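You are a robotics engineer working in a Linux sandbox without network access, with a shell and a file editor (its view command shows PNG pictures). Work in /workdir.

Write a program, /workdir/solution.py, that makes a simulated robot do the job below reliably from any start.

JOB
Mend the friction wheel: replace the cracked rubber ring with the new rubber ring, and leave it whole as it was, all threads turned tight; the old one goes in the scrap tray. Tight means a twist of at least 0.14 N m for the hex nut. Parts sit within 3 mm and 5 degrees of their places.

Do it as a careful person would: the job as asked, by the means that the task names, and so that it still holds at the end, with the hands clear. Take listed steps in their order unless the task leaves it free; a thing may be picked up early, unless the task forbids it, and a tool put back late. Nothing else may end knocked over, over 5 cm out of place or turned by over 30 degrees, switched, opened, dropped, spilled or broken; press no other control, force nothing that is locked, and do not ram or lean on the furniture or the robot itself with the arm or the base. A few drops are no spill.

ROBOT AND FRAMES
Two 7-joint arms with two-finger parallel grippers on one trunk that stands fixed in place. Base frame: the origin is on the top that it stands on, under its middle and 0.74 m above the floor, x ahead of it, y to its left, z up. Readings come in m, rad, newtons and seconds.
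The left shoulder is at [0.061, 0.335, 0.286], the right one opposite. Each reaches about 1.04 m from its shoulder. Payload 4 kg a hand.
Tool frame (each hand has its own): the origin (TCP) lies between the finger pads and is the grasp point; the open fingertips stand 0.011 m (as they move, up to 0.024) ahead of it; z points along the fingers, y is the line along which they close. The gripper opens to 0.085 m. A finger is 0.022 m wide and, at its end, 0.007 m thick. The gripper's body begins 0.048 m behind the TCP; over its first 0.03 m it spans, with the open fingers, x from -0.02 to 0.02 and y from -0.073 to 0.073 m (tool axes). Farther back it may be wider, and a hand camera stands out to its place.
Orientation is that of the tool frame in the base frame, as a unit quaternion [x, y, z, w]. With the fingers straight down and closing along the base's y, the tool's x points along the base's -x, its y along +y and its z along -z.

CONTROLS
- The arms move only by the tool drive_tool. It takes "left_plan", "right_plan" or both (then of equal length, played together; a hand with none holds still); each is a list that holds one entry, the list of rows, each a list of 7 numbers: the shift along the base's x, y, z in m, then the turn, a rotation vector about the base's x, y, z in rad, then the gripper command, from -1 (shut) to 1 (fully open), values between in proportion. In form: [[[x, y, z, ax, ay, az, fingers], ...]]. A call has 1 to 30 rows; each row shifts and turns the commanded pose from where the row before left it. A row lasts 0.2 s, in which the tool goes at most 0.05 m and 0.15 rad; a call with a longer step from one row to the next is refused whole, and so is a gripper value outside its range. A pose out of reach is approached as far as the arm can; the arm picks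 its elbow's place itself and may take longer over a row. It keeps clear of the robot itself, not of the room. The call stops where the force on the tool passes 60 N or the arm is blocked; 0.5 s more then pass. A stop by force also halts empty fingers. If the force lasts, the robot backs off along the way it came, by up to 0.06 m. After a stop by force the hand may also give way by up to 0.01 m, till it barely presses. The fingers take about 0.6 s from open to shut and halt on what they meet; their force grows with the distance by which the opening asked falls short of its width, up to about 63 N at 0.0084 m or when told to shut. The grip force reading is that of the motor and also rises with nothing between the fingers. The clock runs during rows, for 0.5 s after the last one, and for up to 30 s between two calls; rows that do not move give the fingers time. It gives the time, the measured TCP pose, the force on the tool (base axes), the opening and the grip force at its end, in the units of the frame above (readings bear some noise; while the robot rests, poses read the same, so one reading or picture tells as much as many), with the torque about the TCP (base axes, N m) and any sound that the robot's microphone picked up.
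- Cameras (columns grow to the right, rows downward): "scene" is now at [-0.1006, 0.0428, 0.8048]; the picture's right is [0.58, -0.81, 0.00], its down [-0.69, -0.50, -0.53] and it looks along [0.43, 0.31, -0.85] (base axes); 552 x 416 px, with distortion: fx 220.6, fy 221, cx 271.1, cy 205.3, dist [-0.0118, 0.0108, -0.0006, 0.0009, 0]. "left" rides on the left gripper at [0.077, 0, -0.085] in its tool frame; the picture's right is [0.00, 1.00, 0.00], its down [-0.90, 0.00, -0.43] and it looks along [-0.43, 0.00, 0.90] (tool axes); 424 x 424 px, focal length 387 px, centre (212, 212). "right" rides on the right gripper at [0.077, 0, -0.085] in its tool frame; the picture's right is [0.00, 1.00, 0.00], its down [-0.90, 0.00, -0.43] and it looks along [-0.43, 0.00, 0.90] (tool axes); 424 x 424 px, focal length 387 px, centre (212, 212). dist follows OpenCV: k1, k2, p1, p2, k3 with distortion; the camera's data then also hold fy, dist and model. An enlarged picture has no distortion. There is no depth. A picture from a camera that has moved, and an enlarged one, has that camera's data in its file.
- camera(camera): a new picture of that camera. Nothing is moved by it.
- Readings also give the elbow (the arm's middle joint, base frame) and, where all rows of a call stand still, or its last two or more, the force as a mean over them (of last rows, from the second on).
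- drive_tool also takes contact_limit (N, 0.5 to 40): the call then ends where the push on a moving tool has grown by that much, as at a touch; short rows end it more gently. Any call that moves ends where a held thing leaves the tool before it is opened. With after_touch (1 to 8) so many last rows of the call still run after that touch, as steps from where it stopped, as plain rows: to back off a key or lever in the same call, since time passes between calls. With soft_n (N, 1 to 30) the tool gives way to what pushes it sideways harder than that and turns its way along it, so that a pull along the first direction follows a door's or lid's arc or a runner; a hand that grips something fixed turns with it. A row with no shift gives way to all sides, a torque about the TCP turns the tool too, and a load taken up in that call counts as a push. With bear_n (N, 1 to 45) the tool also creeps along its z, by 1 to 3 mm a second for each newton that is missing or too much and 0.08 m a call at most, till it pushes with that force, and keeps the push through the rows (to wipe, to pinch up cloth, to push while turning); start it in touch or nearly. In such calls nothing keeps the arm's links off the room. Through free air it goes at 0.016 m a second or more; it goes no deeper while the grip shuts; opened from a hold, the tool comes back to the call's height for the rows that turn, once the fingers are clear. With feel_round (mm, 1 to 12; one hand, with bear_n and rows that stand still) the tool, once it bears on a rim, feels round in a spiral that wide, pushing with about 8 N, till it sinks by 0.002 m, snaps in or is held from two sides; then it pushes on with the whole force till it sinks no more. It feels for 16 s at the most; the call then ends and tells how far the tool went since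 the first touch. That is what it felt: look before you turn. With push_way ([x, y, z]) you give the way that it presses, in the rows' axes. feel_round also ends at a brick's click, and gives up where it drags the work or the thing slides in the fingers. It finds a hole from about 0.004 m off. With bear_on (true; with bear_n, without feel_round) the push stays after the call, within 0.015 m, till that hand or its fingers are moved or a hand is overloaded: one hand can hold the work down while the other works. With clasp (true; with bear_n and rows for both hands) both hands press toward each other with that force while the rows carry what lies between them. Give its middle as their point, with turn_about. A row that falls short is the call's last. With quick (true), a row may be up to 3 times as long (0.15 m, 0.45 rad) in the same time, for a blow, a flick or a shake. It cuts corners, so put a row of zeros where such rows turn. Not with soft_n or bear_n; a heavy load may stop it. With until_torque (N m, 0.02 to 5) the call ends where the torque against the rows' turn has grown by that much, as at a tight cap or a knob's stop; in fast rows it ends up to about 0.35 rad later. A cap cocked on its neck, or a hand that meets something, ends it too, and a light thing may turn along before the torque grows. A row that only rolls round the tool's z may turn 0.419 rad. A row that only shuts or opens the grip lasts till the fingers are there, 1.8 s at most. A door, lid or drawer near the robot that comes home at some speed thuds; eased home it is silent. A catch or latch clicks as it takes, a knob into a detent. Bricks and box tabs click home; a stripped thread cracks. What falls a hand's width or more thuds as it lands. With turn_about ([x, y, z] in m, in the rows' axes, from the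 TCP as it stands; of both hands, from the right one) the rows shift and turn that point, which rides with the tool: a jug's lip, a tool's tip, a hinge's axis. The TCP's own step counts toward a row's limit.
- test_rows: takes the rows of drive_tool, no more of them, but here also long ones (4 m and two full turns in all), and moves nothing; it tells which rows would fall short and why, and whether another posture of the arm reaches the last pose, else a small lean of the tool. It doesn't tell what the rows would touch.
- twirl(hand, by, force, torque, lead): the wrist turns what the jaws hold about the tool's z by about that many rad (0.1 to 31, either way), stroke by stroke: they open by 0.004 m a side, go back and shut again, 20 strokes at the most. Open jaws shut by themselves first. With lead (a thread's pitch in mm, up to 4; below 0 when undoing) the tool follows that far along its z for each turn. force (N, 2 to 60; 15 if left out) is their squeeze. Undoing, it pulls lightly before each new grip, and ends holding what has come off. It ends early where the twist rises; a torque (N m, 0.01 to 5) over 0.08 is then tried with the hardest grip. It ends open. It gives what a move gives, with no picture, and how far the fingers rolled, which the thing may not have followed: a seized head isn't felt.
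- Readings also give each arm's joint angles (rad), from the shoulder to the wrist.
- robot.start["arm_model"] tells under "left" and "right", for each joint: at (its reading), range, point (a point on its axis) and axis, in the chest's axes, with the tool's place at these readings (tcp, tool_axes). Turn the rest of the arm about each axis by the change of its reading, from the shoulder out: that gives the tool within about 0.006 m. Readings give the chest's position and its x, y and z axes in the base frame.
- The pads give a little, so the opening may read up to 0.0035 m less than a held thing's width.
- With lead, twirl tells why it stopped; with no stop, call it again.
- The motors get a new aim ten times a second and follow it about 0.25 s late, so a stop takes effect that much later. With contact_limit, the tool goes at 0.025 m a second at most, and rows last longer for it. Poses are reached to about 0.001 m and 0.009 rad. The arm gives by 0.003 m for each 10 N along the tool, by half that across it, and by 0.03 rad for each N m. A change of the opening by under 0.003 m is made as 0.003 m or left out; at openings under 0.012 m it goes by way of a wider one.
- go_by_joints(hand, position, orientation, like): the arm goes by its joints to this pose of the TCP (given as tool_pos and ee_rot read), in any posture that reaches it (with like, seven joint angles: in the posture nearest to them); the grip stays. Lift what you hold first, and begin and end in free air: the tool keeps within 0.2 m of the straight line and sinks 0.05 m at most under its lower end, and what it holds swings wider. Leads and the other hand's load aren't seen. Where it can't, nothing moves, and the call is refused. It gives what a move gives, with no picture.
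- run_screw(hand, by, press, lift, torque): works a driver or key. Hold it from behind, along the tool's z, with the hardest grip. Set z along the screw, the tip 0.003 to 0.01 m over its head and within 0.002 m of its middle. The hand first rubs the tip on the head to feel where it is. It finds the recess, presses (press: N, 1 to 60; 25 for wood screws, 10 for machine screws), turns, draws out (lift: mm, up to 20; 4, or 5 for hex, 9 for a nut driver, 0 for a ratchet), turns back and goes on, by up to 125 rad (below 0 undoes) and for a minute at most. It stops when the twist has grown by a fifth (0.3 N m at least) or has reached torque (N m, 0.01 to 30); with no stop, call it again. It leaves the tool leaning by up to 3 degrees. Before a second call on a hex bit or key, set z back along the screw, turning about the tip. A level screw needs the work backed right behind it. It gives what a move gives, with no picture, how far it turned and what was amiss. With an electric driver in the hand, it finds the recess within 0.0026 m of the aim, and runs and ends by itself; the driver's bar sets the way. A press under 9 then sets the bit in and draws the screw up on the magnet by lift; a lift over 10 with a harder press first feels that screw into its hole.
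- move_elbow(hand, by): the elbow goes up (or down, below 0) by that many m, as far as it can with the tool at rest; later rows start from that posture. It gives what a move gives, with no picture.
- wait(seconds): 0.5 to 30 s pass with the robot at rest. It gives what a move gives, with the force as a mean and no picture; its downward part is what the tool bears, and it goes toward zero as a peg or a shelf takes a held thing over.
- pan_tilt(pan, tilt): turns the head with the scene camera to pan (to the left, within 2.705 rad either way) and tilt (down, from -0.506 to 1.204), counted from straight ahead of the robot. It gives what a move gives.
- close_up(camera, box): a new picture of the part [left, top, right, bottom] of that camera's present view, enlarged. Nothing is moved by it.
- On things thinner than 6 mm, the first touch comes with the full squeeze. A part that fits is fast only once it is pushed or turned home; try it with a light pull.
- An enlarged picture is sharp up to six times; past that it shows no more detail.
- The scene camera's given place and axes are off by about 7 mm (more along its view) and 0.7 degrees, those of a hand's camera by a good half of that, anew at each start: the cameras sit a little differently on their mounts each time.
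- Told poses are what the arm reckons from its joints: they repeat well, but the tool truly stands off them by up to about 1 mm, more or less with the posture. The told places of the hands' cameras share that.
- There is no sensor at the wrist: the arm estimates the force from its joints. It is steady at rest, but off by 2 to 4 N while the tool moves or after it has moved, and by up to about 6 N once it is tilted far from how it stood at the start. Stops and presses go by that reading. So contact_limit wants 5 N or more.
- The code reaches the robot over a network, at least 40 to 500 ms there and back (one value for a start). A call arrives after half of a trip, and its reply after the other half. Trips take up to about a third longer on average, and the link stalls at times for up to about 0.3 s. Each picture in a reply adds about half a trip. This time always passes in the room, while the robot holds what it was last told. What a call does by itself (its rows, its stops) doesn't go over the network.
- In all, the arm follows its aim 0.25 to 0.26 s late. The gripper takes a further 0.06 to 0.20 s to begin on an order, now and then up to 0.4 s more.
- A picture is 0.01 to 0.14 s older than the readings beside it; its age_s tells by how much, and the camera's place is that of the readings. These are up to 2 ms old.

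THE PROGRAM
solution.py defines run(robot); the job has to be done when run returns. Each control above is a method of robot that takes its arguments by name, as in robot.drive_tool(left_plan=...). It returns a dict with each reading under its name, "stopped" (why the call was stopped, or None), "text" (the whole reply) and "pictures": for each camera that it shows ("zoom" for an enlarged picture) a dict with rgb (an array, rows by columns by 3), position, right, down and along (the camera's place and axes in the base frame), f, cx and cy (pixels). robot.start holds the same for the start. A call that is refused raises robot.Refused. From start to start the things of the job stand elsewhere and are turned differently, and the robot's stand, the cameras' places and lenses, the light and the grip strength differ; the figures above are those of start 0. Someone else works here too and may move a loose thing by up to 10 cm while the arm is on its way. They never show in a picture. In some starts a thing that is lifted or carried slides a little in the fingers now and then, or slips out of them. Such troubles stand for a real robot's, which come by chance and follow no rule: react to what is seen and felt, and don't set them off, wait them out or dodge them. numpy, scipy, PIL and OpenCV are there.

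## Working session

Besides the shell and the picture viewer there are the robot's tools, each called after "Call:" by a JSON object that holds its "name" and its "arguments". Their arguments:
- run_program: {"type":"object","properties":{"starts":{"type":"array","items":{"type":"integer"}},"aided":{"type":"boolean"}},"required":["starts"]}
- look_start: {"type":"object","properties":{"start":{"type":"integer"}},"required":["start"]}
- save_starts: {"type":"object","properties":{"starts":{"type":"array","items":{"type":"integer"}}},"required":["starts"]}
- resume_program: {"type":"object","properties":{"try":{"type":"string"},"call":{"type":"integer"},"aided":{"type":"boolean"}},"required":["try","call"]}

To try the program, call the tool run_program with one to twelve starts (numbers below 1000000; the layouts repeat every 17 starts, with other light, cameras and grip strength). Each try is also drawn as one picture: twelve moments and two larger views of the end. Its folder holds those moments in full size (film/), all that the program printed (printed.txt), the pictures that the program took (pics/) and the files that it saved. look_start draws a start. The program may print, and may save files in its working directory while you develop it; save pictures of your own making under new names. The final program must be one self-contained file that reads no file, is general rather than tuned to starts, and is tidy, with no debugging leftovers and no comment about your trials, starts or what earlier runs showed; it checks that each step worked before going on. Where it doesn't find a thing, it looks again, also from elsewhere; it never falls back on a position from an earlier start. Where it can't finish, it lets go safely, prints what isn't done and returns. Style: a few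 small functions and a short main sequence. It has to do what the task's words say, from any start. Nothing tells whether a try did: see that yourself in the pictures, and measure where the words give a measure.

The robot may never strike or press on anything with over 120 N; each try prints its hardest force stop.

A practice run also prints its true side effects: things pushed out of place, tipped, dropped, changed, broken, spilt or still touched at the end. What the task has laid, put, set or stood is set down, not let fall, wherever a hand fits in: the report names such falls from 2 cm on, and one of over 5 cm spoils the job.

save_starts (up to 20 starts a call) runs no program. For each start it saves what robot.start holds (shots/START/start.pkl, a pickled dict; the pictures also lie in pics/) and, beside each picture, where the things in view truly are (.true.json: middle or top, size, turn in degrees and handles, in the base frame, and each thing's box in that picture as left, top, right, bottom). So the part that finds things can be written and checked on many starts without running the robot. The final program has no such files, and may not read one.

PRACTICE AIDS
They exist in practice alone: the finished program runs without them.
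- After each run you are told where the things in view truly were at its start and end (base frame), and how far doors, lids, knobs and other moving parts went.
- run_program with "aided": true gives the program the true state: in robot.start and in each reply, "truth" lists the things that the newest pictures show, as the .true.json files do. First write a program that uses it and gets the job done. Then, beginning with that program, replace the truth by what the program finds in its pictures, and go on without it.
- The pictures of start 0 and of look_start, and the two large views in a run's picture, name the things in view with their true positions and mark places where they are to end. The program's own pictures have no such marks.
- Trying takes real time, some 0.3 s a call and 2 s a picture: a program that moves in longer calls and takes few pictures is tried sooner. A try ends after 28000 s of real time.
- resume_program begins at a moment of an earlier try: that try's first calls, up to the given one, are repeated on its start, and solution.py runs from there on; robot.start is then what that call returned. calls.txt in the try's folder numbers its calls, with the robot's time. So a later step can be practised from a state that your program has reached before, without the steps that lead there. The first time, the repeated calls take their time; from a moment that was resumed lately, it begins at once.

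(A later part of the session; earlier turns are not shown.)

```bash
cd /workdir && wc -l main.py && sed -n 1,420p main.py
```

```text
1272 main.py
"""Replace the cracked rubber ring of the friction wheel with the new one.

The arm beside the wheel breaks the nuts loose with the wrench. The other arm, which has
room to stand upright, takes the wheel apart, changes the ring and puts it together again.
"""
import math
from collections import namedtuple
from contextlib import suppress
from itertools import product

import cv2
import numpy as np
from scipy.optimize import least_squares
from scipy.spatial.transform import Rotation as Rot

D = math.radians
UP = np.array([0.0, 0.0, 1.0])
TRIES = 14

# The robot: tool-frame points, the hand as balls (x, y, z, radius), and the room to leave round its posts.
OPEN = 0.085
FINGERTIPS, WRIST = np.array([0, 0, 0.0245]), np.array([0, 0, -0.31])
BALLS = np.array([(x, side * y, z, r) for x, y, z, r in (
    (-0.007, 0.017, 0.018, 0.005), (0.007, 0.017, 0.018, 0.005), (0, 0.04, -0.025, 0.02), (0, 0.05, -0.07, 0.025),
    (0, 0.01, -0.15, 0.035), (0, 0.01, -0.24, 0.04), (0.075, 0.025, -0.095, 0.025)) for side in (-1, 1)])
POSTS = (((0.0, 0.0), 0.16), ((0.06, 0.33), 0.14), ((0.06, -0.33), 0.14))
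HOLD, PRESS = {}, dict(bear_n=8, push_way=[0, 0, -1])

# The wheel: heights of the seats, and the thread.
RING_SEAT, PLATE_SEAT, NUT_SEAT, THREAD_START, NUT_TOP = 0.033, 0.047, 0.05, 0.0575, 0.06
STUD_CIRCLE, STROKE_RISE = 0.035, 0.00125 / 6


class Trouble(Exception):
    """A step did not work."""


class Stopped(Trouble):
    """An arm did not get to the end of a move."""


class Failure(Exception):
    """A step did not work, however often it was tried."""


class Seized(Failure):
    """A nut is too tight for the fingers."""


def wrap(angle, period=2 * math.pi):
    return (angle + period / 2) % period - period / 2


def at(xy, z):
    return np.array([xy[0], xy[1], z], float)


def ray(angle):
    return np.stack([np.cos(angle), np.sin(angle)], -1)


def bearing(v):
    return math.atan2(v[1], v[0])


def gap(a, b):
    return math.hypot(a[0] - b[0], a[1] - b[1])


def spokes(count, first=0.0):
    return first + np.arange(count) * 2 * math.pi / count


def easiest(options):
    """Tuples in the order of their first item, a cost; those that cannot be done are left out."""
    return sorted((option for option in options if option[0] < math.inf), key=lambda option: option[0])


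def attitude(yaw, lean):
    """Fingers down, the camera's side facing `yaw`, the hand leaning that way by `lean`."""
    return Rot.from_euler('ZYX', [yaw, lean, math.pi])


# ---------------------------------------------------------------- what the things look like

# A material: weights on log(red, green, blue) that make it stand out by about 1, and its hue (red/green, green/blue).
BRASS, STEEL, RED = np.array([(0, 2, -2, 0.15, 0.9), (5, 0, -5, 0, 0), (2, -2, 0, 0.9, 0)])
GREY, BLACK, SHINY_BRASS = np.array([(3, 0, -3, 0, 0), (-0.6, -0.6, -0.6, 0, 0), (0, 2.8, -2, 0.15, 0.9)])
ORANGES = np.array([(2, -2, 0, 0.65, 0.75), (0, 2, -2, 0.65, 0.75)])
# Weights that turn a step in those logs into steps in brightness and in hue.
CHANGE = np.array([(0.4, 4, 0), (0.4, -4, 3), (0.4, 0, -3)])

# An outline. grain: the step of a search; period: the turn after which it looks the same, 0 if round;
# clear: the contrast at which it counts as seen; anywhere: it is told from any background, not only the usual one.
Shape = namedtuple('Shape', 'grain period radius height edges clear anywhere', defaults=[0.5, False])
# How a thing is taken: `wall` from its axis and `rise` over its foot, by the tool's point `pad`.
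# In a tight spot one of the `shifts` along the pads helps. The hand then pitches by `pitch` to stand it up.
# A negative lean is the same grasp with the hand turned over.
Grasp = namedtuple('Grasp', 'turns leans wall rise pad opening squeeze width shifts pitch', defaults=[[0], 0])
# A way in which a fallen thing may lie. whole: its outline tells enough to take it straight to its place.
Lie = namedtuple('Lie', 'shape grasp pitches whole')


def rim(tint, radius, foot, top, count, centre=(0, 0)):
    """Edge points (x, y, normal, foot, top, tint) of a round wall; a negative radius is a hole."""
    return [[*(centre + radius * n), *n, foot, top, *tint] for n in ray(spokes(count))]


def flats(tint, sides, foot, top, centre=(0, 0)):
    """Edge points of a prism; a side is its distance from the axis, its width and its number of points."""
    return [[*(centre + depth * n + width * s * np.array([-n[1], n[0]])), *n, foot, top, *tint]
            for n, (depth, width, count) in zip(ray(spokes(len(sides))), sides) for s in np.linspace(-0.35, 0.35, count)]


def holes(radius, foot, top):
    return [e for centre in STUD_CIRCLE * ray(spokes(3)) for e in rim(BRASS, -radius, foot, top, 10, centre)]


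def ring_shape(tint):
    return Shape(0.006, 0, 0.063, 0.014, np.array(rim(tint, 0.063, 0.002, 0.012, 24) + rim(tint, -0.046, 0.002, 0.012, 24)))


DISC = Shape(0.008, 0, 0.07, 0.066, np.array(rim(SHINY_BRASS, 0.056, 0.048, 0.05, 24)), 0.6)
WHEEL = Shape(0.004, D(120), 0.07, 0.066, np.array(
    rim(BRASS, 0.056, 0.048, 0.05, 36) + rim(BRASS, -0.0115, 0.062, 0.062, 12) + holes(0.0073, NUT_TOP, NUT_TOP)))
PLATE = Shape(0.003, D(120), 0.056, 0.017, np.array(rim(BRASS, 0.056, 0.001, 0.003, 36) + holes(0.0048, 0, 0.003)))
NUT = Shape(0.0015, D(60), 0.008, 0.01, np.array(
    flats(STEEL, [(0.0065, 0.0075, 3)] * 6, 0.01, 0.01) + rim(BLACK, 0.004, 0.01, 0.01, 6)))
NEW_RING, OLD_RING, SCRAP_RING = ring_shape(BLACK), ring_shape(GREY), ring_shape(-RED)
TRAY = Shape(0.012, D(90), 0.115, 0.03, np.array(flats(RED, [(0.085, 0.17, 5)] * 4, 0.004, 0.03)))
STAND = Shape(0.005, D(90), 0.05, 0.038, np.array(flats(BLACK, [(0.035, 0.07, 5)] * 4, 0, 0.038)))
WRENCH = Shape(0.006, D(180), 0.047, 0.102, np.array(
    [e for tint in ORANGES for e in flats(tint, [(0.045, 0.01, 2), (0.008, 0.1, 5)] * 2, 0.087, 0.101)]), 0.62)
CLOSE_WRENCH = Shape(0.006, D(180), 0.047, 0.102, np.array(
    flats(ORANGES[0], [(0.045, 0.01, 3), (0.008, 0.1, 5)] * 2, 0.087, 0.101)), 0.55, True)
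WRENCH_REST = 0.006

NUT_GRASP = Grasp([D(30)], [0, D(12), D(20)], 0, 0.002, FINGERTIPS, 0.024, 0.009, 0.013)
PLATE_GRASP = Grasp(spokes(6), [0, D(12)], 0, 0.005, FINGERTIPS, 0.045, 0.02, 0.0327)
RING_GRASP = Grasp([D(90), D(-90)], [0, D(10), D(20)], 0.0545, 0.005, FINGERTIPS, 0.033, 0.008, 0.0182)
WRENCH_GRASP = Grasp(spokes(2), [D(25)], 0, 0.091, np.zeros(3), 0.04, 0, 0.0156)

TILTED_RING = Shape(0.006, 0, 0.063, 0.014, np.array(
    rim(GREY, 0.063, 0.002, 0.012, 32) + rim(GREY, -0.046, 0.002, 0.012, 12)), 0.64, True)
TILTED_PLATE = Shape(0.005, 0, 0.056, 0.017, np.array(
    rim(BRASS, 0.056, 0.001, 0.003, 32) + rim(BRASS, -0.0115, 0.017, 0.017, 4)), 0.64, True)
STANDING_NUT = Shape(0.0014, D(60), 0.008, 0.01, np.array(
    flats(STEEL, [(0.0065, 0.006, 3)] * 6, 0.01, 0.01) + rim(STEEL, -0.004, 0.01, 0.01, 12)), 0.64, True)
LYING_NUT = Shape(0.0014, D(180), 0.008, 0.007, np.array(
    flats(STEEL, [(0.005, 0.006, 4), (0.00375, 0.009, 5)] * 2, 0.0065, 0.0065)), 0.64, True)
SHANK = (flats(STEEL, [(0, 0, 0), (0.004, 0.06, 4)] * 2, 0, 0, (0.055, 0))
         + flats(STEEL, [(0, 0, 0), (0.01, 0.02, 2), (0.012, 0.014, 2), (0.01, 0.02, 2)], 0, 0, (0.012, 0)))
LYING_WRENCH = Shape(0.004, D(360), 0.1, 0.01, np.array(
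    flats(ORANGES[0], [(0.008, 0.1, 6), (0.045, 0.01, 2)] * 2, -0.005, 0.005, (0.094, 0)) + SHANK), 0.56, True)
PROPPED_WRENCH = Shape(0.004, D(360), 0.1, 0.01, np.array(
    rim(ORANGES[0], 0.008, -0.043, 0.043, 14, (0.094, 0)) + SHANK), 0.5, True)
RING_LIES = [Lie(TILTED_RING, RING_GRASP, np.arange(0.05, 0.9, 0.15), True)]
PLATE_LIES = [Lie(TILTED_PLATE, PLATE_GRASP, np.arange(0.05, 0.9, 0.15), False)]
LOOSE_NUT_GRASP = NUT_GRASP._replace(shifts=[0, -0.008])
NUDGE = LOOSE_NUT_GRASP._replace(turns=spokes(12), leans=[0], rise=0.0065, opening=0)
NUT_LIES = [Lie(STANDING_NUT, LOOSE_NUT_GRASP, [0], False),
            Lie(LYING_NUT, LOOSE_NUT_GRASP._replace(turns=spokes(2), rise=-0.005, squeeze=0.006, pitch=D(55)), [0], False)]
SHANK_GRASP = Grasp([0], np.radians([20, 35, -35]), 0.048, -0.0075, FINGERTIPS, 0.025, 0, 0.008, [0], D(90))
PROP_GRASP = Grasp([0], np.radians([65, 45, 25, -65, -45, -25]), 0.091, 0.012, np.zeros(3), 0.04, 0, 0.0156, [0], D(90))
WRENCH_LIES = [Lie(WRENCH._replace(clear=0.64, anywhere=True), WRENCH_GRASP, [0], False),
               Lie(LYING_WRENCH, SHANK_GRASP, np.arange(-0.8, 0.5, 0.2), False),
               Lie(PROPPED_WRENCH, PROP_GRASP, np.arange(-0.55, -0.1, 0.14), False)]


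# ---------------------------------------------------------------- seeing

class View:
    """A picture with its camera. A hand's camera is corrected by its mount, and its fingers are blanked out."""

    def __init__(self, picture, hand=None):
        self.picture, self.hand = picture, hand
        self.image = cv2.GaussianBlur(np.log(picture['rgb'].astype(np.float32) + 12), (0, 0), 0.8)
        self.aim(hand.mount if hand else np.zeros(6))
        for side in (-1, 1) if hand else ():
            inner = hand.read('gripper_width') / 2 - 0.002
            finger = [(x, side * y, z) for x in (-0.015, 0.015)
                      for y, z in ((inner, 0.026), (inner + 0.014, 0.026), (inner, -0.035), (0.075, -0.035))]
            self.hide(hand.read('tool_pos') + Rot.from_quat(hand.read('ee_rot')).apply(finger))

    def hide(self, corners):
        cv2.fillConvexPoly(self.image, cv2.convexHull(self.project(corners).astype(np.int32)), (math.nan,) * 3)

    def aim(self, mount):
        told = np.array([self.picture[k] for k in ('right', 'down', 'along')])
        self.mount = mount
        self.position = self.picture['position'] + mount[:3] @ told
        self.axes = Rot.from_rotvec(mount[3:]).as_matrix() @ told

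    def project(self, points):
        p, (right, down, along) = self.picture, np.tensordot(self.axes, points - self.position, (1, -1))
        along = np.maximum(along, 1e-3)
        return np.stack([p['f'] * right / along + (p['cx'] - 0.5), p.get('fy', p['f']) * down / along + (p['cy'] - 0.5)], -1)

    def colours(self, points):
        """Log colours at a table of points; NaN where they are out of sight."""
        return cv2.remap(self.image, self.project(points).astype(np.float32), None, cv2.INTER_LINEAR,
                         borderValue=(math.nan,) * 3)


def outline(view, shape, pose):
    """The shape's silhouette at pose (x, y, z, angle, pitch): points and their normals."""
    edges, turn = shape.edges, Rot.from_euler('ZY', pose[3:])
    normals = turn.apply(np.c_[edges[:, 2:4], np.zeros(len(edges))])
    foot, top = (pose[:3] + turn.apply(edges[:, [0, 1, k]]) for k in (4, 5))
    facing = np.sum(normals * (view.position - top), axis=1, keepdims=True) > 0
    return np.where(facing, foot, top), normals


def standout(shape, inside, outside):
    """How much the colours inside the shape's edges stand out from those outside."""
    if shape.anywhere:
        return np.linalg.norm((inside - outside) @ CHANGE, axis=-1)
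    return np.sum((inside - outside) * shape.edges[:, 6:9], axis=-1)


def contrast(view, shape, pose, shifts):
    """How well the outline shows, from 0 to 1, at each shift from the pose."""
    points, normals = outline(view, shape, pose)
    inside, outside = (view.colours(points + side * shape.grain * normals + shifts[:, None]) for side in (-1, 1))
    steps = standout(shape, inside, outside)
    if shape.anywhere:
        hues = shape.edges[:, 9:]
        uneven = standout(shape, inside, np.roll(inside, 1, axis=1))
        off_hue = np.linalg.norm(np.diff(inside) + hues, axis=-1) / (0.4 + 0.4 * np.linalg.norm(hues, axis=1))
        steps /= (steps + 3 * uneven + 0.15) * (1 + off_hue ** 4)
    else:
        steps = np.tanh(steps)
    return np.nansum(steps, axis=1) / np.maximum(np.isfinite(steps).sum(axis=1), 0.6 * len(normals))


def trace(view, shape, pose, span):
    """Where the picture's edges lie within `span` of the outline: pixels, and normals weighted by contrast."""
    points, normals = outline(view, shape, pose)
    offsets = np.linspace(-span, span, 25)
    colours = view.colours(points + offsets[:, None, None] * normals)
    profiles = standout(shape, colours[0], colours).T
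    profiles[np.isnan(profiles).any(axis=1)] = 0
    rises = np.maximum(np.gradient(profiles, axis=1), 0)
    peaks = np.maximum(rises - 0.5 * rises.max(axis=1, keepdims=True), 0) + 1e-9
    found = points + normals * (peaks @ offsets / peaks.sum(axis=1))[:, None]
    tangents = np.cross(normals, Rot.from_euler('ZY', pose[3:]).apply(UP))
    along = view.project(found + 0.001 * tangents) - view.project(found)
    weights = np.tanh(rises.sum(axis=1)) / (np.linalg.norm(along, axis=1) + 1e-9)
    return view.project(found), along[:, ::-1] * (1, -1) * weights[:, None]


def fit(views, shape, pose, play=(0.02, 0.02, 0, 1, 0), mount_play=(0,) * 6):
    """The pose, and within `mount_play` the camera's mount, that lay the outline best on the edges."""
    start, scale = np.r_[pose, views[0].mount], np.r_[play, mount_play]
    free, best = scale > 0, start.copy()

    def misses(change):
        best[free] = start[free] + change * scale[free]
        found = [change]
        for view, (pixels, normals) in zip(views, traces):
            view.aim(best[5:].copy())
            found.append(np.sum((view.project(outline(view, shape, best[:5])[0]) - pixels) * normals, axis=1))
        return np.concatenate(found)

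    change, pixel = np.zeros(free.sum()), np.linalg.norm(views[0].position - pose[:3]) / views[0].picture['f']
    for span in (1.5, 0.9, 0.5):
        traces = [trace(view, shape, best[:5], max(span * shape.grain, 3 * pixel)) for view in views]
        change = least_squares(misses, change, loss='soft_l1', f_scale=0.7).x
        misses(change)
    return best[:5]


def scan(views, shape, pose, reach, taken=(), heights=(0,), pitches=(0,)):
    """(contrast, pose) of the best match within `reach` of a pose and off the `taken` cylinders."""
    steps = np.arange(-reach, reach + 1e-6, shape.grain)
    shifts = np.stack(np.meshgrid(steps, steps, heights), -1).reshape(-1, 3)
    centres = pose[:3] + shifts
    pixels = views[0].project(centres + UP * shape.height) / views[0].image.shape[1::-1]
    wanted = (np.abs(pixels - 0.5) < 0.7).all(axis=1) & (np.abs(centres[:, 0] - 0.18) < 0.24)
    for *spot, radius, _ in taken:
        wanted &= np.linalg.norm(centres[:, :2] - spot, axis=1) > radius
    shifts, best = shifts[wanted], (0, pose)
    for pitch in pitches:
        count = max(1, round(shape.period / D(10) if shape.period else 25 * abs(pitch)))
        for turn in wrap(np.arange(count) / count, 1) * (shape.period or D(360)):
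            for some in np.array_split(shifts, len(shifts) // 20000 + 1) if len(shifts) else ():
                turned = pose + (0, 0, 0, turn, pitch)
                scores = contrast(views[0], shape, turned, some)
                likely = np.argsort(-scores)[:1 + len(some) // 20]
                scores = np.mean([scores[likely], *(contrast(view, shape, turned, some[likely]) for view in views[1:])], axis=0)
                if scores.max() > best[0]:
                    best = scores.max(), turned + (*some[likely[scores.argmax()]], 0, 0)
    return best


def locate(view, shape, pose, reach, taken=()):
    """The pose of a shape that lies level within `reach` of the given pose; None if it does not show."""
    score, pose = scan([view], shape, pose, reach, taken)
    return fit([view], shape, pose) if score > shape.clear else None


def match(views, lie, point, reach, taken):
    """(contrast to spare, pose, lie) of a thing that may lie at any height and slope within `reach` of a point."""
    heights = np.arange(0, 0.075, min(4 * lie.shape.grain, 0.012))
    pose = scan(views, lie.shape, np.r_[point[:2], 0, 0, 0], reach, taken, heights, lie.pitches)[1]
    pose = fit(views, lie.shape, pose, (0.02, 0.02, 0.02, 1, 0.3 * (len(lie.pitches) > 1)))
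    score = (pose[2] > -0.012) * np.mean([contrast(view, lie.shape, pose, np.zeros((1, 3))) for view in views])
    return score - lie.shape.clear, pose, lie


def locate_fallen(views, lies, point, reach, taken):
    """The best match among the ways in which a thing may lie."""
    for view, (*spot, radius, top) in product(views, taken):
        view.hide(np.c_[spot + radius * ray(spokes(12)), np.full(12, top)])
    return max((match(views, lie, point, reach, taken) for lie in lies), key=lambda found: found[0])


def bare_table(views):
    """Points of the blue top, each with its distance from anything else."""
    cells = np.stack(np.meshgrid(np.arange(0, 0.48, 0.01), np.arange(-0.8, 0.8, 0.01), [0.0]), -1)[:, :, 0]
    warmths = [view.colours(cells) @ (1, 0, -1) for view in views]
    blue = np.any([warmth < np.nanpercentile(warmth, 20) + 0.2 for warmth in warmths], axis=0).astype(np.uint8)
    room = 0.01 * cv2.distanceTransform(np.pad(blue, 1), cv2.DIST_L2, 5)[1:-1, 1:-1]
    return cells[::2, ::2].reshape(-1, 3), room[::2, ::2].ravel()


# ---------------------------------------------------------------- moving

class Stance(namedtuple('Stance', 'point yaw lean tip', defaults=[FINGERTIPS])):
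    """A pose of a hand: its tool-frame point `tip` lies at `point`."""

    def of(self, local):
        return self.point + attitude(self.yaw, self.lean).apply(local - self.tip)

    def by(self, tip):
        return self._replace(point=self.of(tip), tip=tip)

    def raised(self, height):
        return self._replace(point=self.point + UP * height)

    def retreat(self):
        """Legs that draw the open fingers away: upward, or first back along themselves if they lie low."""
        if abs(self.lean) < D(40):
            return [self.by(FINGERTIPS).raised(0.05)._asdict()]
        back = Stance(self.of(FINGERTIPS - UP * 0.05), self.yaw, self.lean)
        return [back._asdict(), back.raised(0.07)._replace(lean=0)._asdict()]

    def reach_test(self, swing):
        """Legs that show whether an arm can work from here."""
        return [self._asdict(), dict(yaw=self.yaw + swing), *(self.retreat() if abs(self.lean) >= D(40) else [])]


def route(a, b, shoulder):
    """Waypoints from a to b, bent round the trunk and the arms' bases, and widely round the arm's own shoulder."""
    points = np.linspace(a[:2], b[:2], 2 + int(gap(a, b) / 0.08))
    for post, widest in (*POSTS, (shoulder, 0.27)):
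        for p in points[1:-1]:
            room = min(widest, *(gap(end, post) + 0.4 * gap(end, p) for end in (a, b)))
            if gap(p, post) < room:
                p[0] = post[0] + math.sqrt(room ** 2 - (p[1] - post[1]) ** 2)
    return points


class Hand:
    """An arm. A leg of its moves is a dict with any of a Stance's fields and the fingers' width."""

    def __init__(self, robot, side):
        self.robot, self.side, self.state = robot, side, robot.start
        self.sign = 1 if side == 'left' else -1
        self.shoulder = np.array([0.061, 0.335 * self.sign, 0.286])
        self.tip, self.width, self.mount = FINGERTIPS, OPEN, np.zeros(6)
        self.wheel = self.home = self.held = self.grip = self.aimed = None
        self.yaw = self.ahead(self.read('tool_pos')) - self.sign * self.read('joint angles')[6]
        self.sync()

    def read(self, name):
        return np.array(self.state[f'{self.side}_{name}'])

    def ahead(self, point):
        return bearing(point - self.shoulder)

    def sync(self):
        """Plan on from the measured pose."""
        self.pos, self.rot = self.read('tool_pos'), Rot.from_quat(self.read('ee_rot'))
        yaw, self.lean, _ = self.rot.as_euler('ZYX')
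        self.yaw += wrap(yaw - self.yaw)

    @property
    def point(self):
        return self.pos + self.rot.apply(self.tip)

    @property
    def stance(self):
        return Stance(self.point, self.yaw, self.lean, self.tip)

    def look(self):
        return View(self.robot.camera(camera=self.side)['pictures'][self.side], self)

    def rows(self, legs, step, turn):
        pos, rot, yaw, lean, width, tip, rows = self.pos, self.rot, self.yaw, self.lean, self.width, self.tip, []
        for leg in legs:
            tip, width = leg.get('tip', tip), leg.get('width', width)
            now = np.array([*(pos + rot.apply(tip)), yaw, lean])
            yaw, lean = leg.get('yaw', yaw), leg.get('lean', lean)
            goal = np.array([*leg.get('point', now[:3]), yaw, lean])
            sweep = math.hypot(*(goal - now)[3:])
            way = np.linalg.norm((goal - now)[:3]) + sweep * np.linalg.norm(tip)
            for q in np.linspace(now, goal, 1 + max(1, math.ceil(max(sweep / turn, way / step))))[1:]:
                r = attitude(*q[3:])
                p = q[:3] - r.apply(tip)
                rows.append([*(p - pos).tolist(), *(r * rot.inv()).as_rotvec().tolist(), min(2 * width / OPEN - 1, 1)])
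                pos, rot = p, r
        return rows, (pos, rot, yaw, lean, width, tip)

    def can(self, *legs):
        try:
            reply = self.robot.test_rows(**{self.side + '_plan': [self.rows(legs, 0.6, 1.3)[0]]})
        except self.robot.Refused:
            return False
        return 'fall short' not in reply['text']
```

```bash
cd /workdir && sed -n 420,860p main.py
```

```text
        return 'fall short' not in reply['text']

    def go(self, *legs, step=0.035, turn=0.13, **options):
        """Drive the legs; True if a touch ended them."""
        rows, goal = self.rows(legs, step, turn)
        for i in range(0, len(rows), 30):
            try:
                self.state = self.robot.drive_tool(**{self.side + '_plan': [rows[i:i + 30]]}, **options)
            except self.robot.Refused as refusal:
                raise Stopped(f'the {self.side} arm refused: {refusal}')
            stopped = self.state['stopped'] or ('out of reach' in self.state['text'] and 'out of reach')
            if stopped:
                break
        self.pos, self.rot, self.yaw, self.lean, self.width, self.tip = goal
        if stopped:
            self.sync()
            if 'as much as was asked' not in self.state['text'] and 'feel_round' not in options:
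                raise Stopped(f'the {self.side} arm stopped: {stopped}')
        return bool(stopped)

    def lower(self, stance, slack=0.0):
        """Come straight down to a stance, or `slack` past it, until something is touched; the height left."""
        self.tip = stance.tip
        for _ in range(2):
            self.sync()
            above = stance.raised(self.point[2] - stance.point[2])
            touched = self.go(above._asdict(), HOLD, stance.raised(-slack)._asdict(), HOLD, step=0.005, contact_limit=7)
            self.sync()
            left = self.point[2] - stance.point[2]
            if not touched or left < 0.002:
                break
            self.go(dict(point=self.point + UP * 0.003))
        return left

    def feel_round(self, stance, radius):
        """Bear down and search round for a way in; the height left to the stance."""
        self.go(HOLD, HOLD, feel_round=radius, **PRESS)
        self.sync()
        return self.point[2] - stance.point[2]

    def lift(self, height, limit=20):
        """Rise gently; True if nothing held the hand back."""
        self.sync()
        start = self.point
        self.go(dict(point=start + UP * height), HOLD, step=min(height / 3, 0.005), contact_limit=limit)
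        self.sync()
        return self.point[2] - start[2] > 0.55 * height

    def comes_free(self):
        """Pull lightly at what the fingers hold, and go back if it stays."""
        self.sync()
        stance = self.stance
        free = self.lift(0.006, limit=7) or self.lift(0.006, limit=7)
        if not free:
            self.go(stance._asdict())
        return free

    def let_go(self, width):
        self.sync()
        self.held, self.tip = None, FINGERTIPS
        with suppress(Trouble):
            self.go(dict(width=width), HOLD, HOLD, *self.stance.retreat(), HOLD, step=0.015)

    def holds(self):
        """Something keeps the fingers from closing as far as they were told to."""
        return self.read('gripper_width') > self.width + 0.002

    def grips(self, grasp):
        return self.holds() and abs(self.read('gripper_width') - grasp.width) < 0.004

    def straighten(self, stance):
        """Go to a stance by the joints, with the elbow over the line from shoulder to hand, unless the arm stands so."""
        pos, rot = stance.of(np.zeros(3)), attitude(stance.yaw, stance.lean)
        ahead = self.ahead(pos)
        like = [-self.sign * ahead, 0.4, 0, 1.6, 0, 1.2, -self.sign * (stance.yaw - ahead)]
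        if gap(pos, self.pos) > 0.01 or np.abs(self.read('joint angles') - like)[[0, 2]].max() > 0.7:
            try:
                self.state = self.robot.go_by_joints(hand=self.side, position=pos.tolist(),
                                                     orientation=rot.as_quat().tolist(), like=like)
                self.yaw = stance.yaw
            except self.robot.Refused as refusal:
                print('The arm stays as it is:', refusal)
            self.sync()


# ---------------------------------------------------------------- the things

# Where a thing can lie, the angles it may have there, how far the hand has to turn there, and how it slopes.
Place = namedtuple('Place', 'point angles swing slope', defaults=[0, (0, 0)])


class Part:
    """A thing with its last known pose and, if it belongs in the wheel, its seat.

    It is `lost` when that pose is in doubt, and has a `lie` when it has been found after that.
    """

    def __init__(self, name, shape, grasp=None, lies=(), rest=0.0):
        self.name, self.shape, self.usual_grasp, self.lies, self.rest = name, shape, grasp, lies, rest
        self.pose = self.seat = self.lie = None
        self.seated = self.lost = False

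    @property
    def grasp(self):
        return self.lie.grasp if self.lie else self.usual_grasp

    def settle(self, pose, lie=None):
        self.pose, self.lie, self.seated, self.lost = pose, lie, False, False
        if lie and self.seat and (gap(pose, self.seat.point) < 0.002 + 0.1 * self.shape.radius
                                  and pose[2] < self.seat.point[2] + 0.006):
            self.sit()

    def sit(self):
        self.pose, self.lie, self.seated = np.r_[self.seat.point, self.seat.angles[0], 0], None, True

    def place(self):
        if self.seated:
            return self.seat
        count = {0: 12, D(60): 6}.get((self.lie or self).shape.period, 1)
        return Place(self.pose[:3], spokes(count, self.pose[3]), 0, self.pose[4] * ray(self.pose[3]))

    def out_of_reach(self):
        raise Trouble(f'no arm can move the {self.name}')

    def loosen(self, hand, stance):
        """Get the seated part ready to be taken; the stance to take it from."""
        return stance

    def detach(self, hand, stance):
        """Free the gripped part from its seat."""

    def attach(self, hand, left):
        """Bring the held part home, from `left` over its seat; False if it does not go on."""
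        return left < 0.002 or left < 0.02 and hand.feel_round(hand.aimed, 4) < 0.002


class Wrench(Part):
    def out_of_reach(self):
        """Where there is no room to stand it up, it is first shifted just as it lies, by the middle of its shank."""
        if not self.grasp.pitch:
            super().out_of_reach()
        middle = self.pose[:3] + Rot.from_euler('ZY', self.pose[3:]).apply((SHANK_GRASP.wall, 0, 0))
        grasp = SHANK_GRASP._replace(turns=[D(180)], leans=[D(22), D(-22)], wall=0, rise=middle[2] + SHANK_GRASP.rise, pitch=0)
        self.settle(np.r_[middle[:2], 0, self.pose[3], 0], self.lie._replace(grasp=grasp))


class Nut(Part):
    """Turned by the fingertips, a sixth of a turn at a stroke, so that they stay clear of the hub.

    Its seat is the start of the thread; `lowest` is what the fingers feel of its top when it is run down.
    """

    lowest = None

    def strokes(self, hand, stance, way, count=1, squeeze=NUT_GRASP.squeeze, sweep=D(60)):
        """Let go, turn back, grip and turn on, `count` times; way is 1 to undo and -1 to do up."""
        start = stance._replace(yaw=stance.yaw - D(30) * (1 + way))
        stroke = [dict(width=NUT_GRASP.opening), start._asdict(), HOLD, dict(width=squeeze),
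                  dict(point=start.point + UP * way * STROKE_RISE, yaw=start.yaw + way * sweep), HOLD]
        for done in range(0, count, 3):
            hand.go(stroke[0])
            hand.sync()
            hand.go(*(stroke * min(3, count - done))[1:], turn=0.36, quick=True)
            if hand.read('gripper_width') < NUT_GRASP.width - 0.002:
                raise Trouble(f'the {self.name} is not between the fingers')

    def feel_top(self, hand, stance):
        """Touch the top with shut fingers, and end with them open round the nut."""
        hand.go(dict(width=NUT_GRASP.opening), stance.raised(0.024)._asdict(), dict(width=0), HOLD)
        top = hand.lower(stance)
        hand.go(stance.raised(0.024)._asdict(), dict(width=NUT_GRASP.opening), HOLD)
        if hand.lower(stance) > 0.003:
            raise Trouble(f'the fingers do not get round the {self.name}')
        return top

    def feel_axis(self, hand, stance):
        """Each grip draws the hand onto the stud's axis along the line of closing; two of them fix it."""
        lines = ray(stance.yaw + np.array([D(90), D(30)]))
        levels = []
        for line in lines:
            hand.go(dict(yaw=hand.yaw + wrap(bearing(line) - D(90) - hand.yaw)), HOLD, dict(width=NUT_GRASP.squeeze), HOLD)
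            if not hand.grips(NUT_GRASP):
                raise Trouble(f'the grip on the {self.name} failed')
            levels.append(line @ (hand.read('tool_pos') + Rot.from_quat(hand.read('ee_rot')).apply(stance.tip))[:2])
            hand.go(dict(width=NUT_GRASP.opening))
        self.seat.point[:2] = np.linalg.solve(lines, levels)

    def spin(self, hand, stance, way, height):
        """Run it that way along the stud, to `height` strokes over its lowest; the low stance that it is turned from."""
        top = -math.inf
        for _ in range(8):
            low = stance._replace(point=at(self.seat.point, NUT_SEAT))
            before, top = top, self.feel_top(hand, low)
            if self.lowest is None:
                self.feel_axis(hand, low)
                self.lowest, low = top, stance._replace(point=at(self.seat.point, NUT_SEAT))
            count = way * round(height - (top - self.lowest) / STROKE_RISE)
            tight = abs(top - before) < 0.001 and top < self.lowest + 0.003
            if tight and way > 0:
                raise Seized(f'the {self.name} is still tight')
            if tight or count <= 3:
                return low
            self.strokes(hand, low, way, count)
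        raise Failure(f'the {self.name} does not turn')

    def loosen(self, hand, stance):
        return self.spin(hand, stance, 1, 30).raised(THREAD_START - NUT_SEAT)

    def detach(self, hand, stance):
        for _ in range(16):
            if hand.comes_free():
                return
            self.strokes(hand, stance, 1)
        raise Trouble(f'the {self.name} does not come off')

    def attach(self, hand, left):
        for feel in (False, True) if left < 0.003 else ():
            if feel:
                hand.lower(hand.aimed, slack=0.004)
                hand.feel_round(hand.aimed, 3)
            hand.go(HOLD, dict(yaw=hand.aimed.yaw - D(60)), HOLD, bear_n=5, push_way=[0, 0, -1])
            if not hand.comes_free():
                return True
        return False

    def tighten(self, hand, stance):
        """Run it down until its twist wedges the fingers apart, then go over that stroke again with the hardest grip."""
        low, wedged = self.spin(hand, stance, -1, 2), NUT_GRASP.width + 0.0008
        for _ in range(12):
            self.strokes(hand, low, -1, sweep=D(37))
            if hand.read('gripper_width') < wedged:
                hand.go(dict(yaw=low.yaw - D(60)), HOLD)
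            if hand.read('gripper_width') >= wedged:
                return self.strokes(hand, low, -1, squeeze=0, sweep=low.yaw - hand.yaw)
        raise Trouble(f'the {self.name} does not get tight')


class Bench:
    """What is known of the table, and the two arms that work on it."""

    def __init__(self, robot):
        self.robot, self.hands = robot, (Hand(robot, 'left'), Hand(robot, 'right'))
        self.wheel, self.tray, self.stand = Part('wheel', DISC), Part('scrap tray', TRAY), Part('wrench stand', STAND)
        self.wrench = Wrench('wrench', WRENCH, WRENCH_GRASP, WRENCH_LIES, WRENCH_REST)
        self.plate = Part('side plate', PLATE, PLATE_GRASP, PLATE_LIES)
        self.old_ring = Part('cracked ring', OLD_RING, RING_GRASP, RING_LIES)
        self.new_ring = Part('new ring', NEW_RING, RING_GRASP, RING_LIES)
        self.nuts = [Nut(f'{nth} nut', NUT, NUT_GRASP, NUT_LIES) for nth in ('first', 'second', 'third')]
        self.parts = [self.wheel, self.tray, self.stand, self.wrench, self.plate, self.old_ring, self.new_ring, *self.nuts]
        self.near = self.far = self.busy = self.table = None
        self.snags = []

    # ------------------------------------------------------------ getting about

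    def obstacles(self, without=None):
        """Upright cylinders (x, y, radius, top) for the things that lie about."""
        return np.array([(*p.pose[:2], p.shape.radius, p.pose[2] + p.shape.height) for p in self.parts
                         if p.pose is not None and not p.seated and p not in (without, *(h.held for h in self.hands))]
                        + [(0, 0, 0, 0)])

    def strain(self, hand, stance, swing=0):
        """How awkward a stance is, for the arm and for the things round the hand."""
        things = np.array([thing for thing in self.obstacles() if gap(thing, stance.point) > 0.6 * thing[2]])
        total = abs(stance.lean) / D(10)
        for pose in (stance, stance._replace(yaw=stance.yaw + swing)):
            wrist, balls = pose.of(WRIST), pose.of(BALLS[:, :3])
            twist = abs(pose.yaw - hand.ahead(wrist))
            if not 0.25 < np.linalg.norm(wrist - hand.shoulder) < 0.73 or twist > D(160) or (balls[4:, 2] < BALLS[4:, 3]).any():
                return math.inf
            aside = np.linalg.norm(balls[:, None, :2] - things[:, :2], axis=2) - things[:, 2]
            room = np.hypot(np.maximum(aside, 0), np.maximum(balls[:, 2:] - things[:, 3], 0)) - BALLS[:, 3:]
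            excess = (*(0.015 - room.min(axis=0)) / 0.004, (0.32 - gap(wrist, hand.shoulder)) / 0.03,
                      (np.abs(balls[:, 0] - 0.19).max() - 0.18) / 0.03, (twist - D(100)) / D(30),
                      *[(0.17 - gap(p, other.shoulder)) / 0.02 for p in (wrist, *balls[-2:]) for other in self.hands])
            total += sum(max(e, 0) for e in excess) / 2
        return total

    def way(self, hand, start, goal, spread=0.06):
        """Legs that rise over the things on the way, cross over and end above or at the goal."""
        points, things = route(start.point, goal.point, hand.shoulder), self.obstacles()
        fine = np.concatenate([np.linspace(a, b, 5) for a, b in zip(points, points[1:])])
        aside = np.linalg.norm(fine[:, None] - things[:, :2], axis=2).min(axis=0) - things[:, 2]
        height = np.select([aside < spread, aside < 0.15], [things[:, 3] + 0.025, things[:, 3] - 0.03], 0.03).max()
        legs = [dict(tip=goal.tip, point=at(start.point, max(height, start.point[2])))]
        for share, xy in zip(np.linspace(0, 1, len(points))[1:], points[1:]):
            z, yaw, lean = (a + share * (b - a) for a, b in zip((start.point[2], *start[1:3]), (goal.point[2], *goal[1:3])))
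            legs.append(dict(point=at(xy, max(z, height)), yaw=yaw, lean=lean))
        return legs

    def stances(self, hand, places, turn=0.0, lean=0.0, tip=FINGERTIPS):
        """(strain, stance, place) for each way the hand can stand at the places, the easiest first."""
        options = []
        for rank, place in enumerate(places):
            for angle in place.angles:
                yaw = angle + turn + place.swing / 2
                along, across = ray(yaw + spokes(4)[:2]) @ place.slope
                middle = Stance(place.point - UP * math.sin(across) * tip[1], yaw, lean + along, tip)
                ahead = hand.ahead(middle.of(WRIST))
                stance = middle._replace(yaw=ahead + wrap(middle.yaw - ahead) - place.swing / 2)
                cost = self.strain(hand, stance, place.swing) + abs(across) / D(8) + 0.1 * (rank + abs(wrap(yaw - ahead)))
                options.append((cost, stance, place))
        return easiest(options)

    def visit(self, hand, options, spread=0.06):
        """Go above the first of the options that the arm can reach; its stance, or None."""
        hand.sync()
        for _, stance, place in options[:12]:
            legs = self.way(hand, hand.stance.by(stance.tip), stance, spread)
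            if hand.can(*legs, *stance.reach_test(place.swing)):
                hand.go(*legs, HOLD)
                return stance
        return None

    def park(self, hand):
        hand.sync()
        hand.tip = FINGERTIPS
        if gap(hand.point, hand.home.point) > 0.01 or hand.point[2] > 0.2:
            with suppress(Stopped):
                hand.go(*self.way(hand, hand.stance, hand.home), dict(width=OPEN), HOLD)
            hand.straighten(hand.home)

    def use(self, hand):
        """Only one arm is out over the table at a time."""
        if self.busy not in (None, hand):
            self.park(self.busy)
        self.busy = hand
        return hand

    # ------------------------------------------------------------ finding things

    def scene(self):
        return View(self.robot.camera(camera='scene')['pictures']['scene'])

    def taken(self, part):
        """Cylinders (x, y, radius, top) within the things that could be mistaken for a part."""
        twins = [p for p in self.parts if p is not part and p.pose is not None and p.lies and p.lies is part.lies]
        cylinders = [(*p.pose[:2], 0.007 + 0.3 * p.shape.radius, p.pose[2] + p.shape.height) for p in twins]
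        if part is self.stand:
            cylinders.append((*self.wheel.pose[:2], 0.11, WHEEL.height))
        if part in self.nuts:
            base_screws = self.wheel.pose[:2] + 0.0707 * ray(spokes(12, self.wheel.pose[3] + D(15)))
            cylinders += [(*self.wheel.pose[:2], 0.011, WHEEL.height), *((*xy, 0.005, 0.007) for xy in base_screws)]
        return cylinders

    def sight(self, part, view, reach=0.13):
        """Look for a part round where it last was, or all over the table; True if it shows."""
        guess, reach = (part.pose, reach) if part.pose is not None else (np.array([0.18, 0, part.rest, 0, 0]), 0.8)
        shape = CLOSE_WRENCH if part is self.wrench and view.hand and reach < 0.3 else part.shape
        for z in dict.fromkeys((min(guess[2], part.rest), part.rest)):
            pose = locate(view, shape, np.r_[guess[:2], z, guess[3], 0], reach, self.taken(part))
            if pose is not None:
                part.settle(pose)
                return True
        return False

    def look_at(self, hand, point, yaws, distance):
        """A view of a point from the easiest stance; None if the arm gets to none."""
        place = Place(point, yaws)
        options = [(strain, stance.by(FINGERTIPS), place) for lean in (0, D(15), D(25))
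                   for strain, stance, _ in self.stances(self.use(hand), [place], lean=lean, tip=UP * distance)]
        try:
            return hand.look() if self.visit(hand, easiest(options)) else None
        except Trouble as trouble:
            print('No view from there:', trouble)
            return self.park(hand)

    def find(self, *parts):
        """Look where the first part last was, with the head's camera, and from station to station; those not found."""
        middle = self.wheel.pose if self.wheel.pose is not None else np.zeros(2)
        last = [at(p.pose, 0.03) for p in parts[:1] if p.pose is not None]
        stations = [at((x, middle[1] + y), 0.03) for x in (0.12, 0.3) for y in np.linspace(-0.36, 0.36, 5)]
        for point in [*last, None, *sorted(stations, key=lambda p: gap(p, (*last, self.near.home.point)[0]))]:
            view = self.scene() if point is None else self.look_at(self.hands[int(point[1] < 0)], point, spokes(12), 0.18)
            parts = [p for p in parts if not (view and (view.hand or p.shape is not NUT) and self.sight(p, view, 0.6))]
            if not parts:
                break
        return parts

    def look_round(self, point, distance):
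        """Two views of a point from different sides, by one hand; none if neither hand gets them."""
        point = np.minimum(point, (0.38, 1, 1))
        for hand in self.far, self.near:
            views = []
            for side in (-50, 50, 0, 120):
                yaws = hand.ahead(point) + np.radians([side, side - 10, side + 10])
                views += filter(None, [self.look_at(hand, point, yaws, distance)])
                if len(views) == 2:
                    return views
        return []

    def hints(self, part, spot):
        """(pose, lie) of what looks like a part from afar: level on the table in one view, or fallen in both."""
        views, start = self.look_round(at(spot, 0.02), 0.15 + part.shape.radius), np.r_[spot[:2], part.rest, 0, 0]
        if views:
            score, pose = max((scan([view], part.shape, start, 0.13, self.taken(part)) for view in views), key=lambda s: s[0])
            if score > 0.62:
                yield pose, part.lies[0]
            spare, pose, lie = locate_fallen(views, part.lies, start, 0.11, self.taken(part))
            if spare > -0.13:
                yield pose, lie

    def examine(self, part, spot):
        """Look for a part round a spot, however it may lie, and make sure from close by; True if it shows."""
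        for pose, lie in self.hints(part, spot):
            views = self.look_round(pose[:3], 0.07 + max(lie.shape.radius, lie.shape.height))
            if not views:
                continue
            spare, pose, lie = locate_fallen(views, part.lies, pose, 0.006 + part.shape.radius, self.taken(part))
            if spare > 0:
                upright = lie is part.lies[0] and pose[2] + abs(pose[4]) * part.shape.radius < 0.004
                if not (upright and part in (self.plate, self.wrench) and self.sight(part, views[0], 0.25)):
                    part.settle(pose, lie)
                return True
        return False

    def search(self, part):
        """Find a lost part: round where it last was, then all over the table. One that was seated may still be."""
        fallen = part.lies and part.pose is not None
        spots = [part.pose[:2] + offset for offset in [(0, 0), *0.12 * ray(spokes(6))]] if fallen else []
        for _ in range(2):
            if any(self.examine(part, spot) for spot in spots if 0 < spot[0] < 0.44):
                return
            if not self.find(part) and (not fallen or self.examine(part, part.pose)):
                return
        if not part.seated:
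            raise Failure(f'the {part.name} is not to be found')
        part.lost = False

    def calibrate(self, hand):
        """Look at the wheel from several sides: that gives its pose and the camera's mount for this arm."""
        views, pose = [], self.wheel.pose
        for offset, distance in ((-60, 0.09), (-20, 0.12), (20, 0.09), (60, 0.12), (0, 0.08), (90, 0.09), (-90, 0.09)):
            view = len(views) < 4 and self.look_at(hand, at(pose, NUT_SEAT), [self.near.ahead(pose[:3]) + D(offset)], distance)
            found = locate(view, WHEEL, pose, 0.05) if view else None
            if found is not None:
                views, pose = views + [view], found
        if len(views) < 2:
            raise Trouble(f'the {hand.side} hand cannot get a good look at the wheel')
        hand.wheel = self.wheel.pose = fit(views, WHEEL, pose, (0.02, 0.02, 0.0003, 1, 0), (0.004,) * 3 + (0.007,) * 3)
        hand.mount = views[0].mount
```

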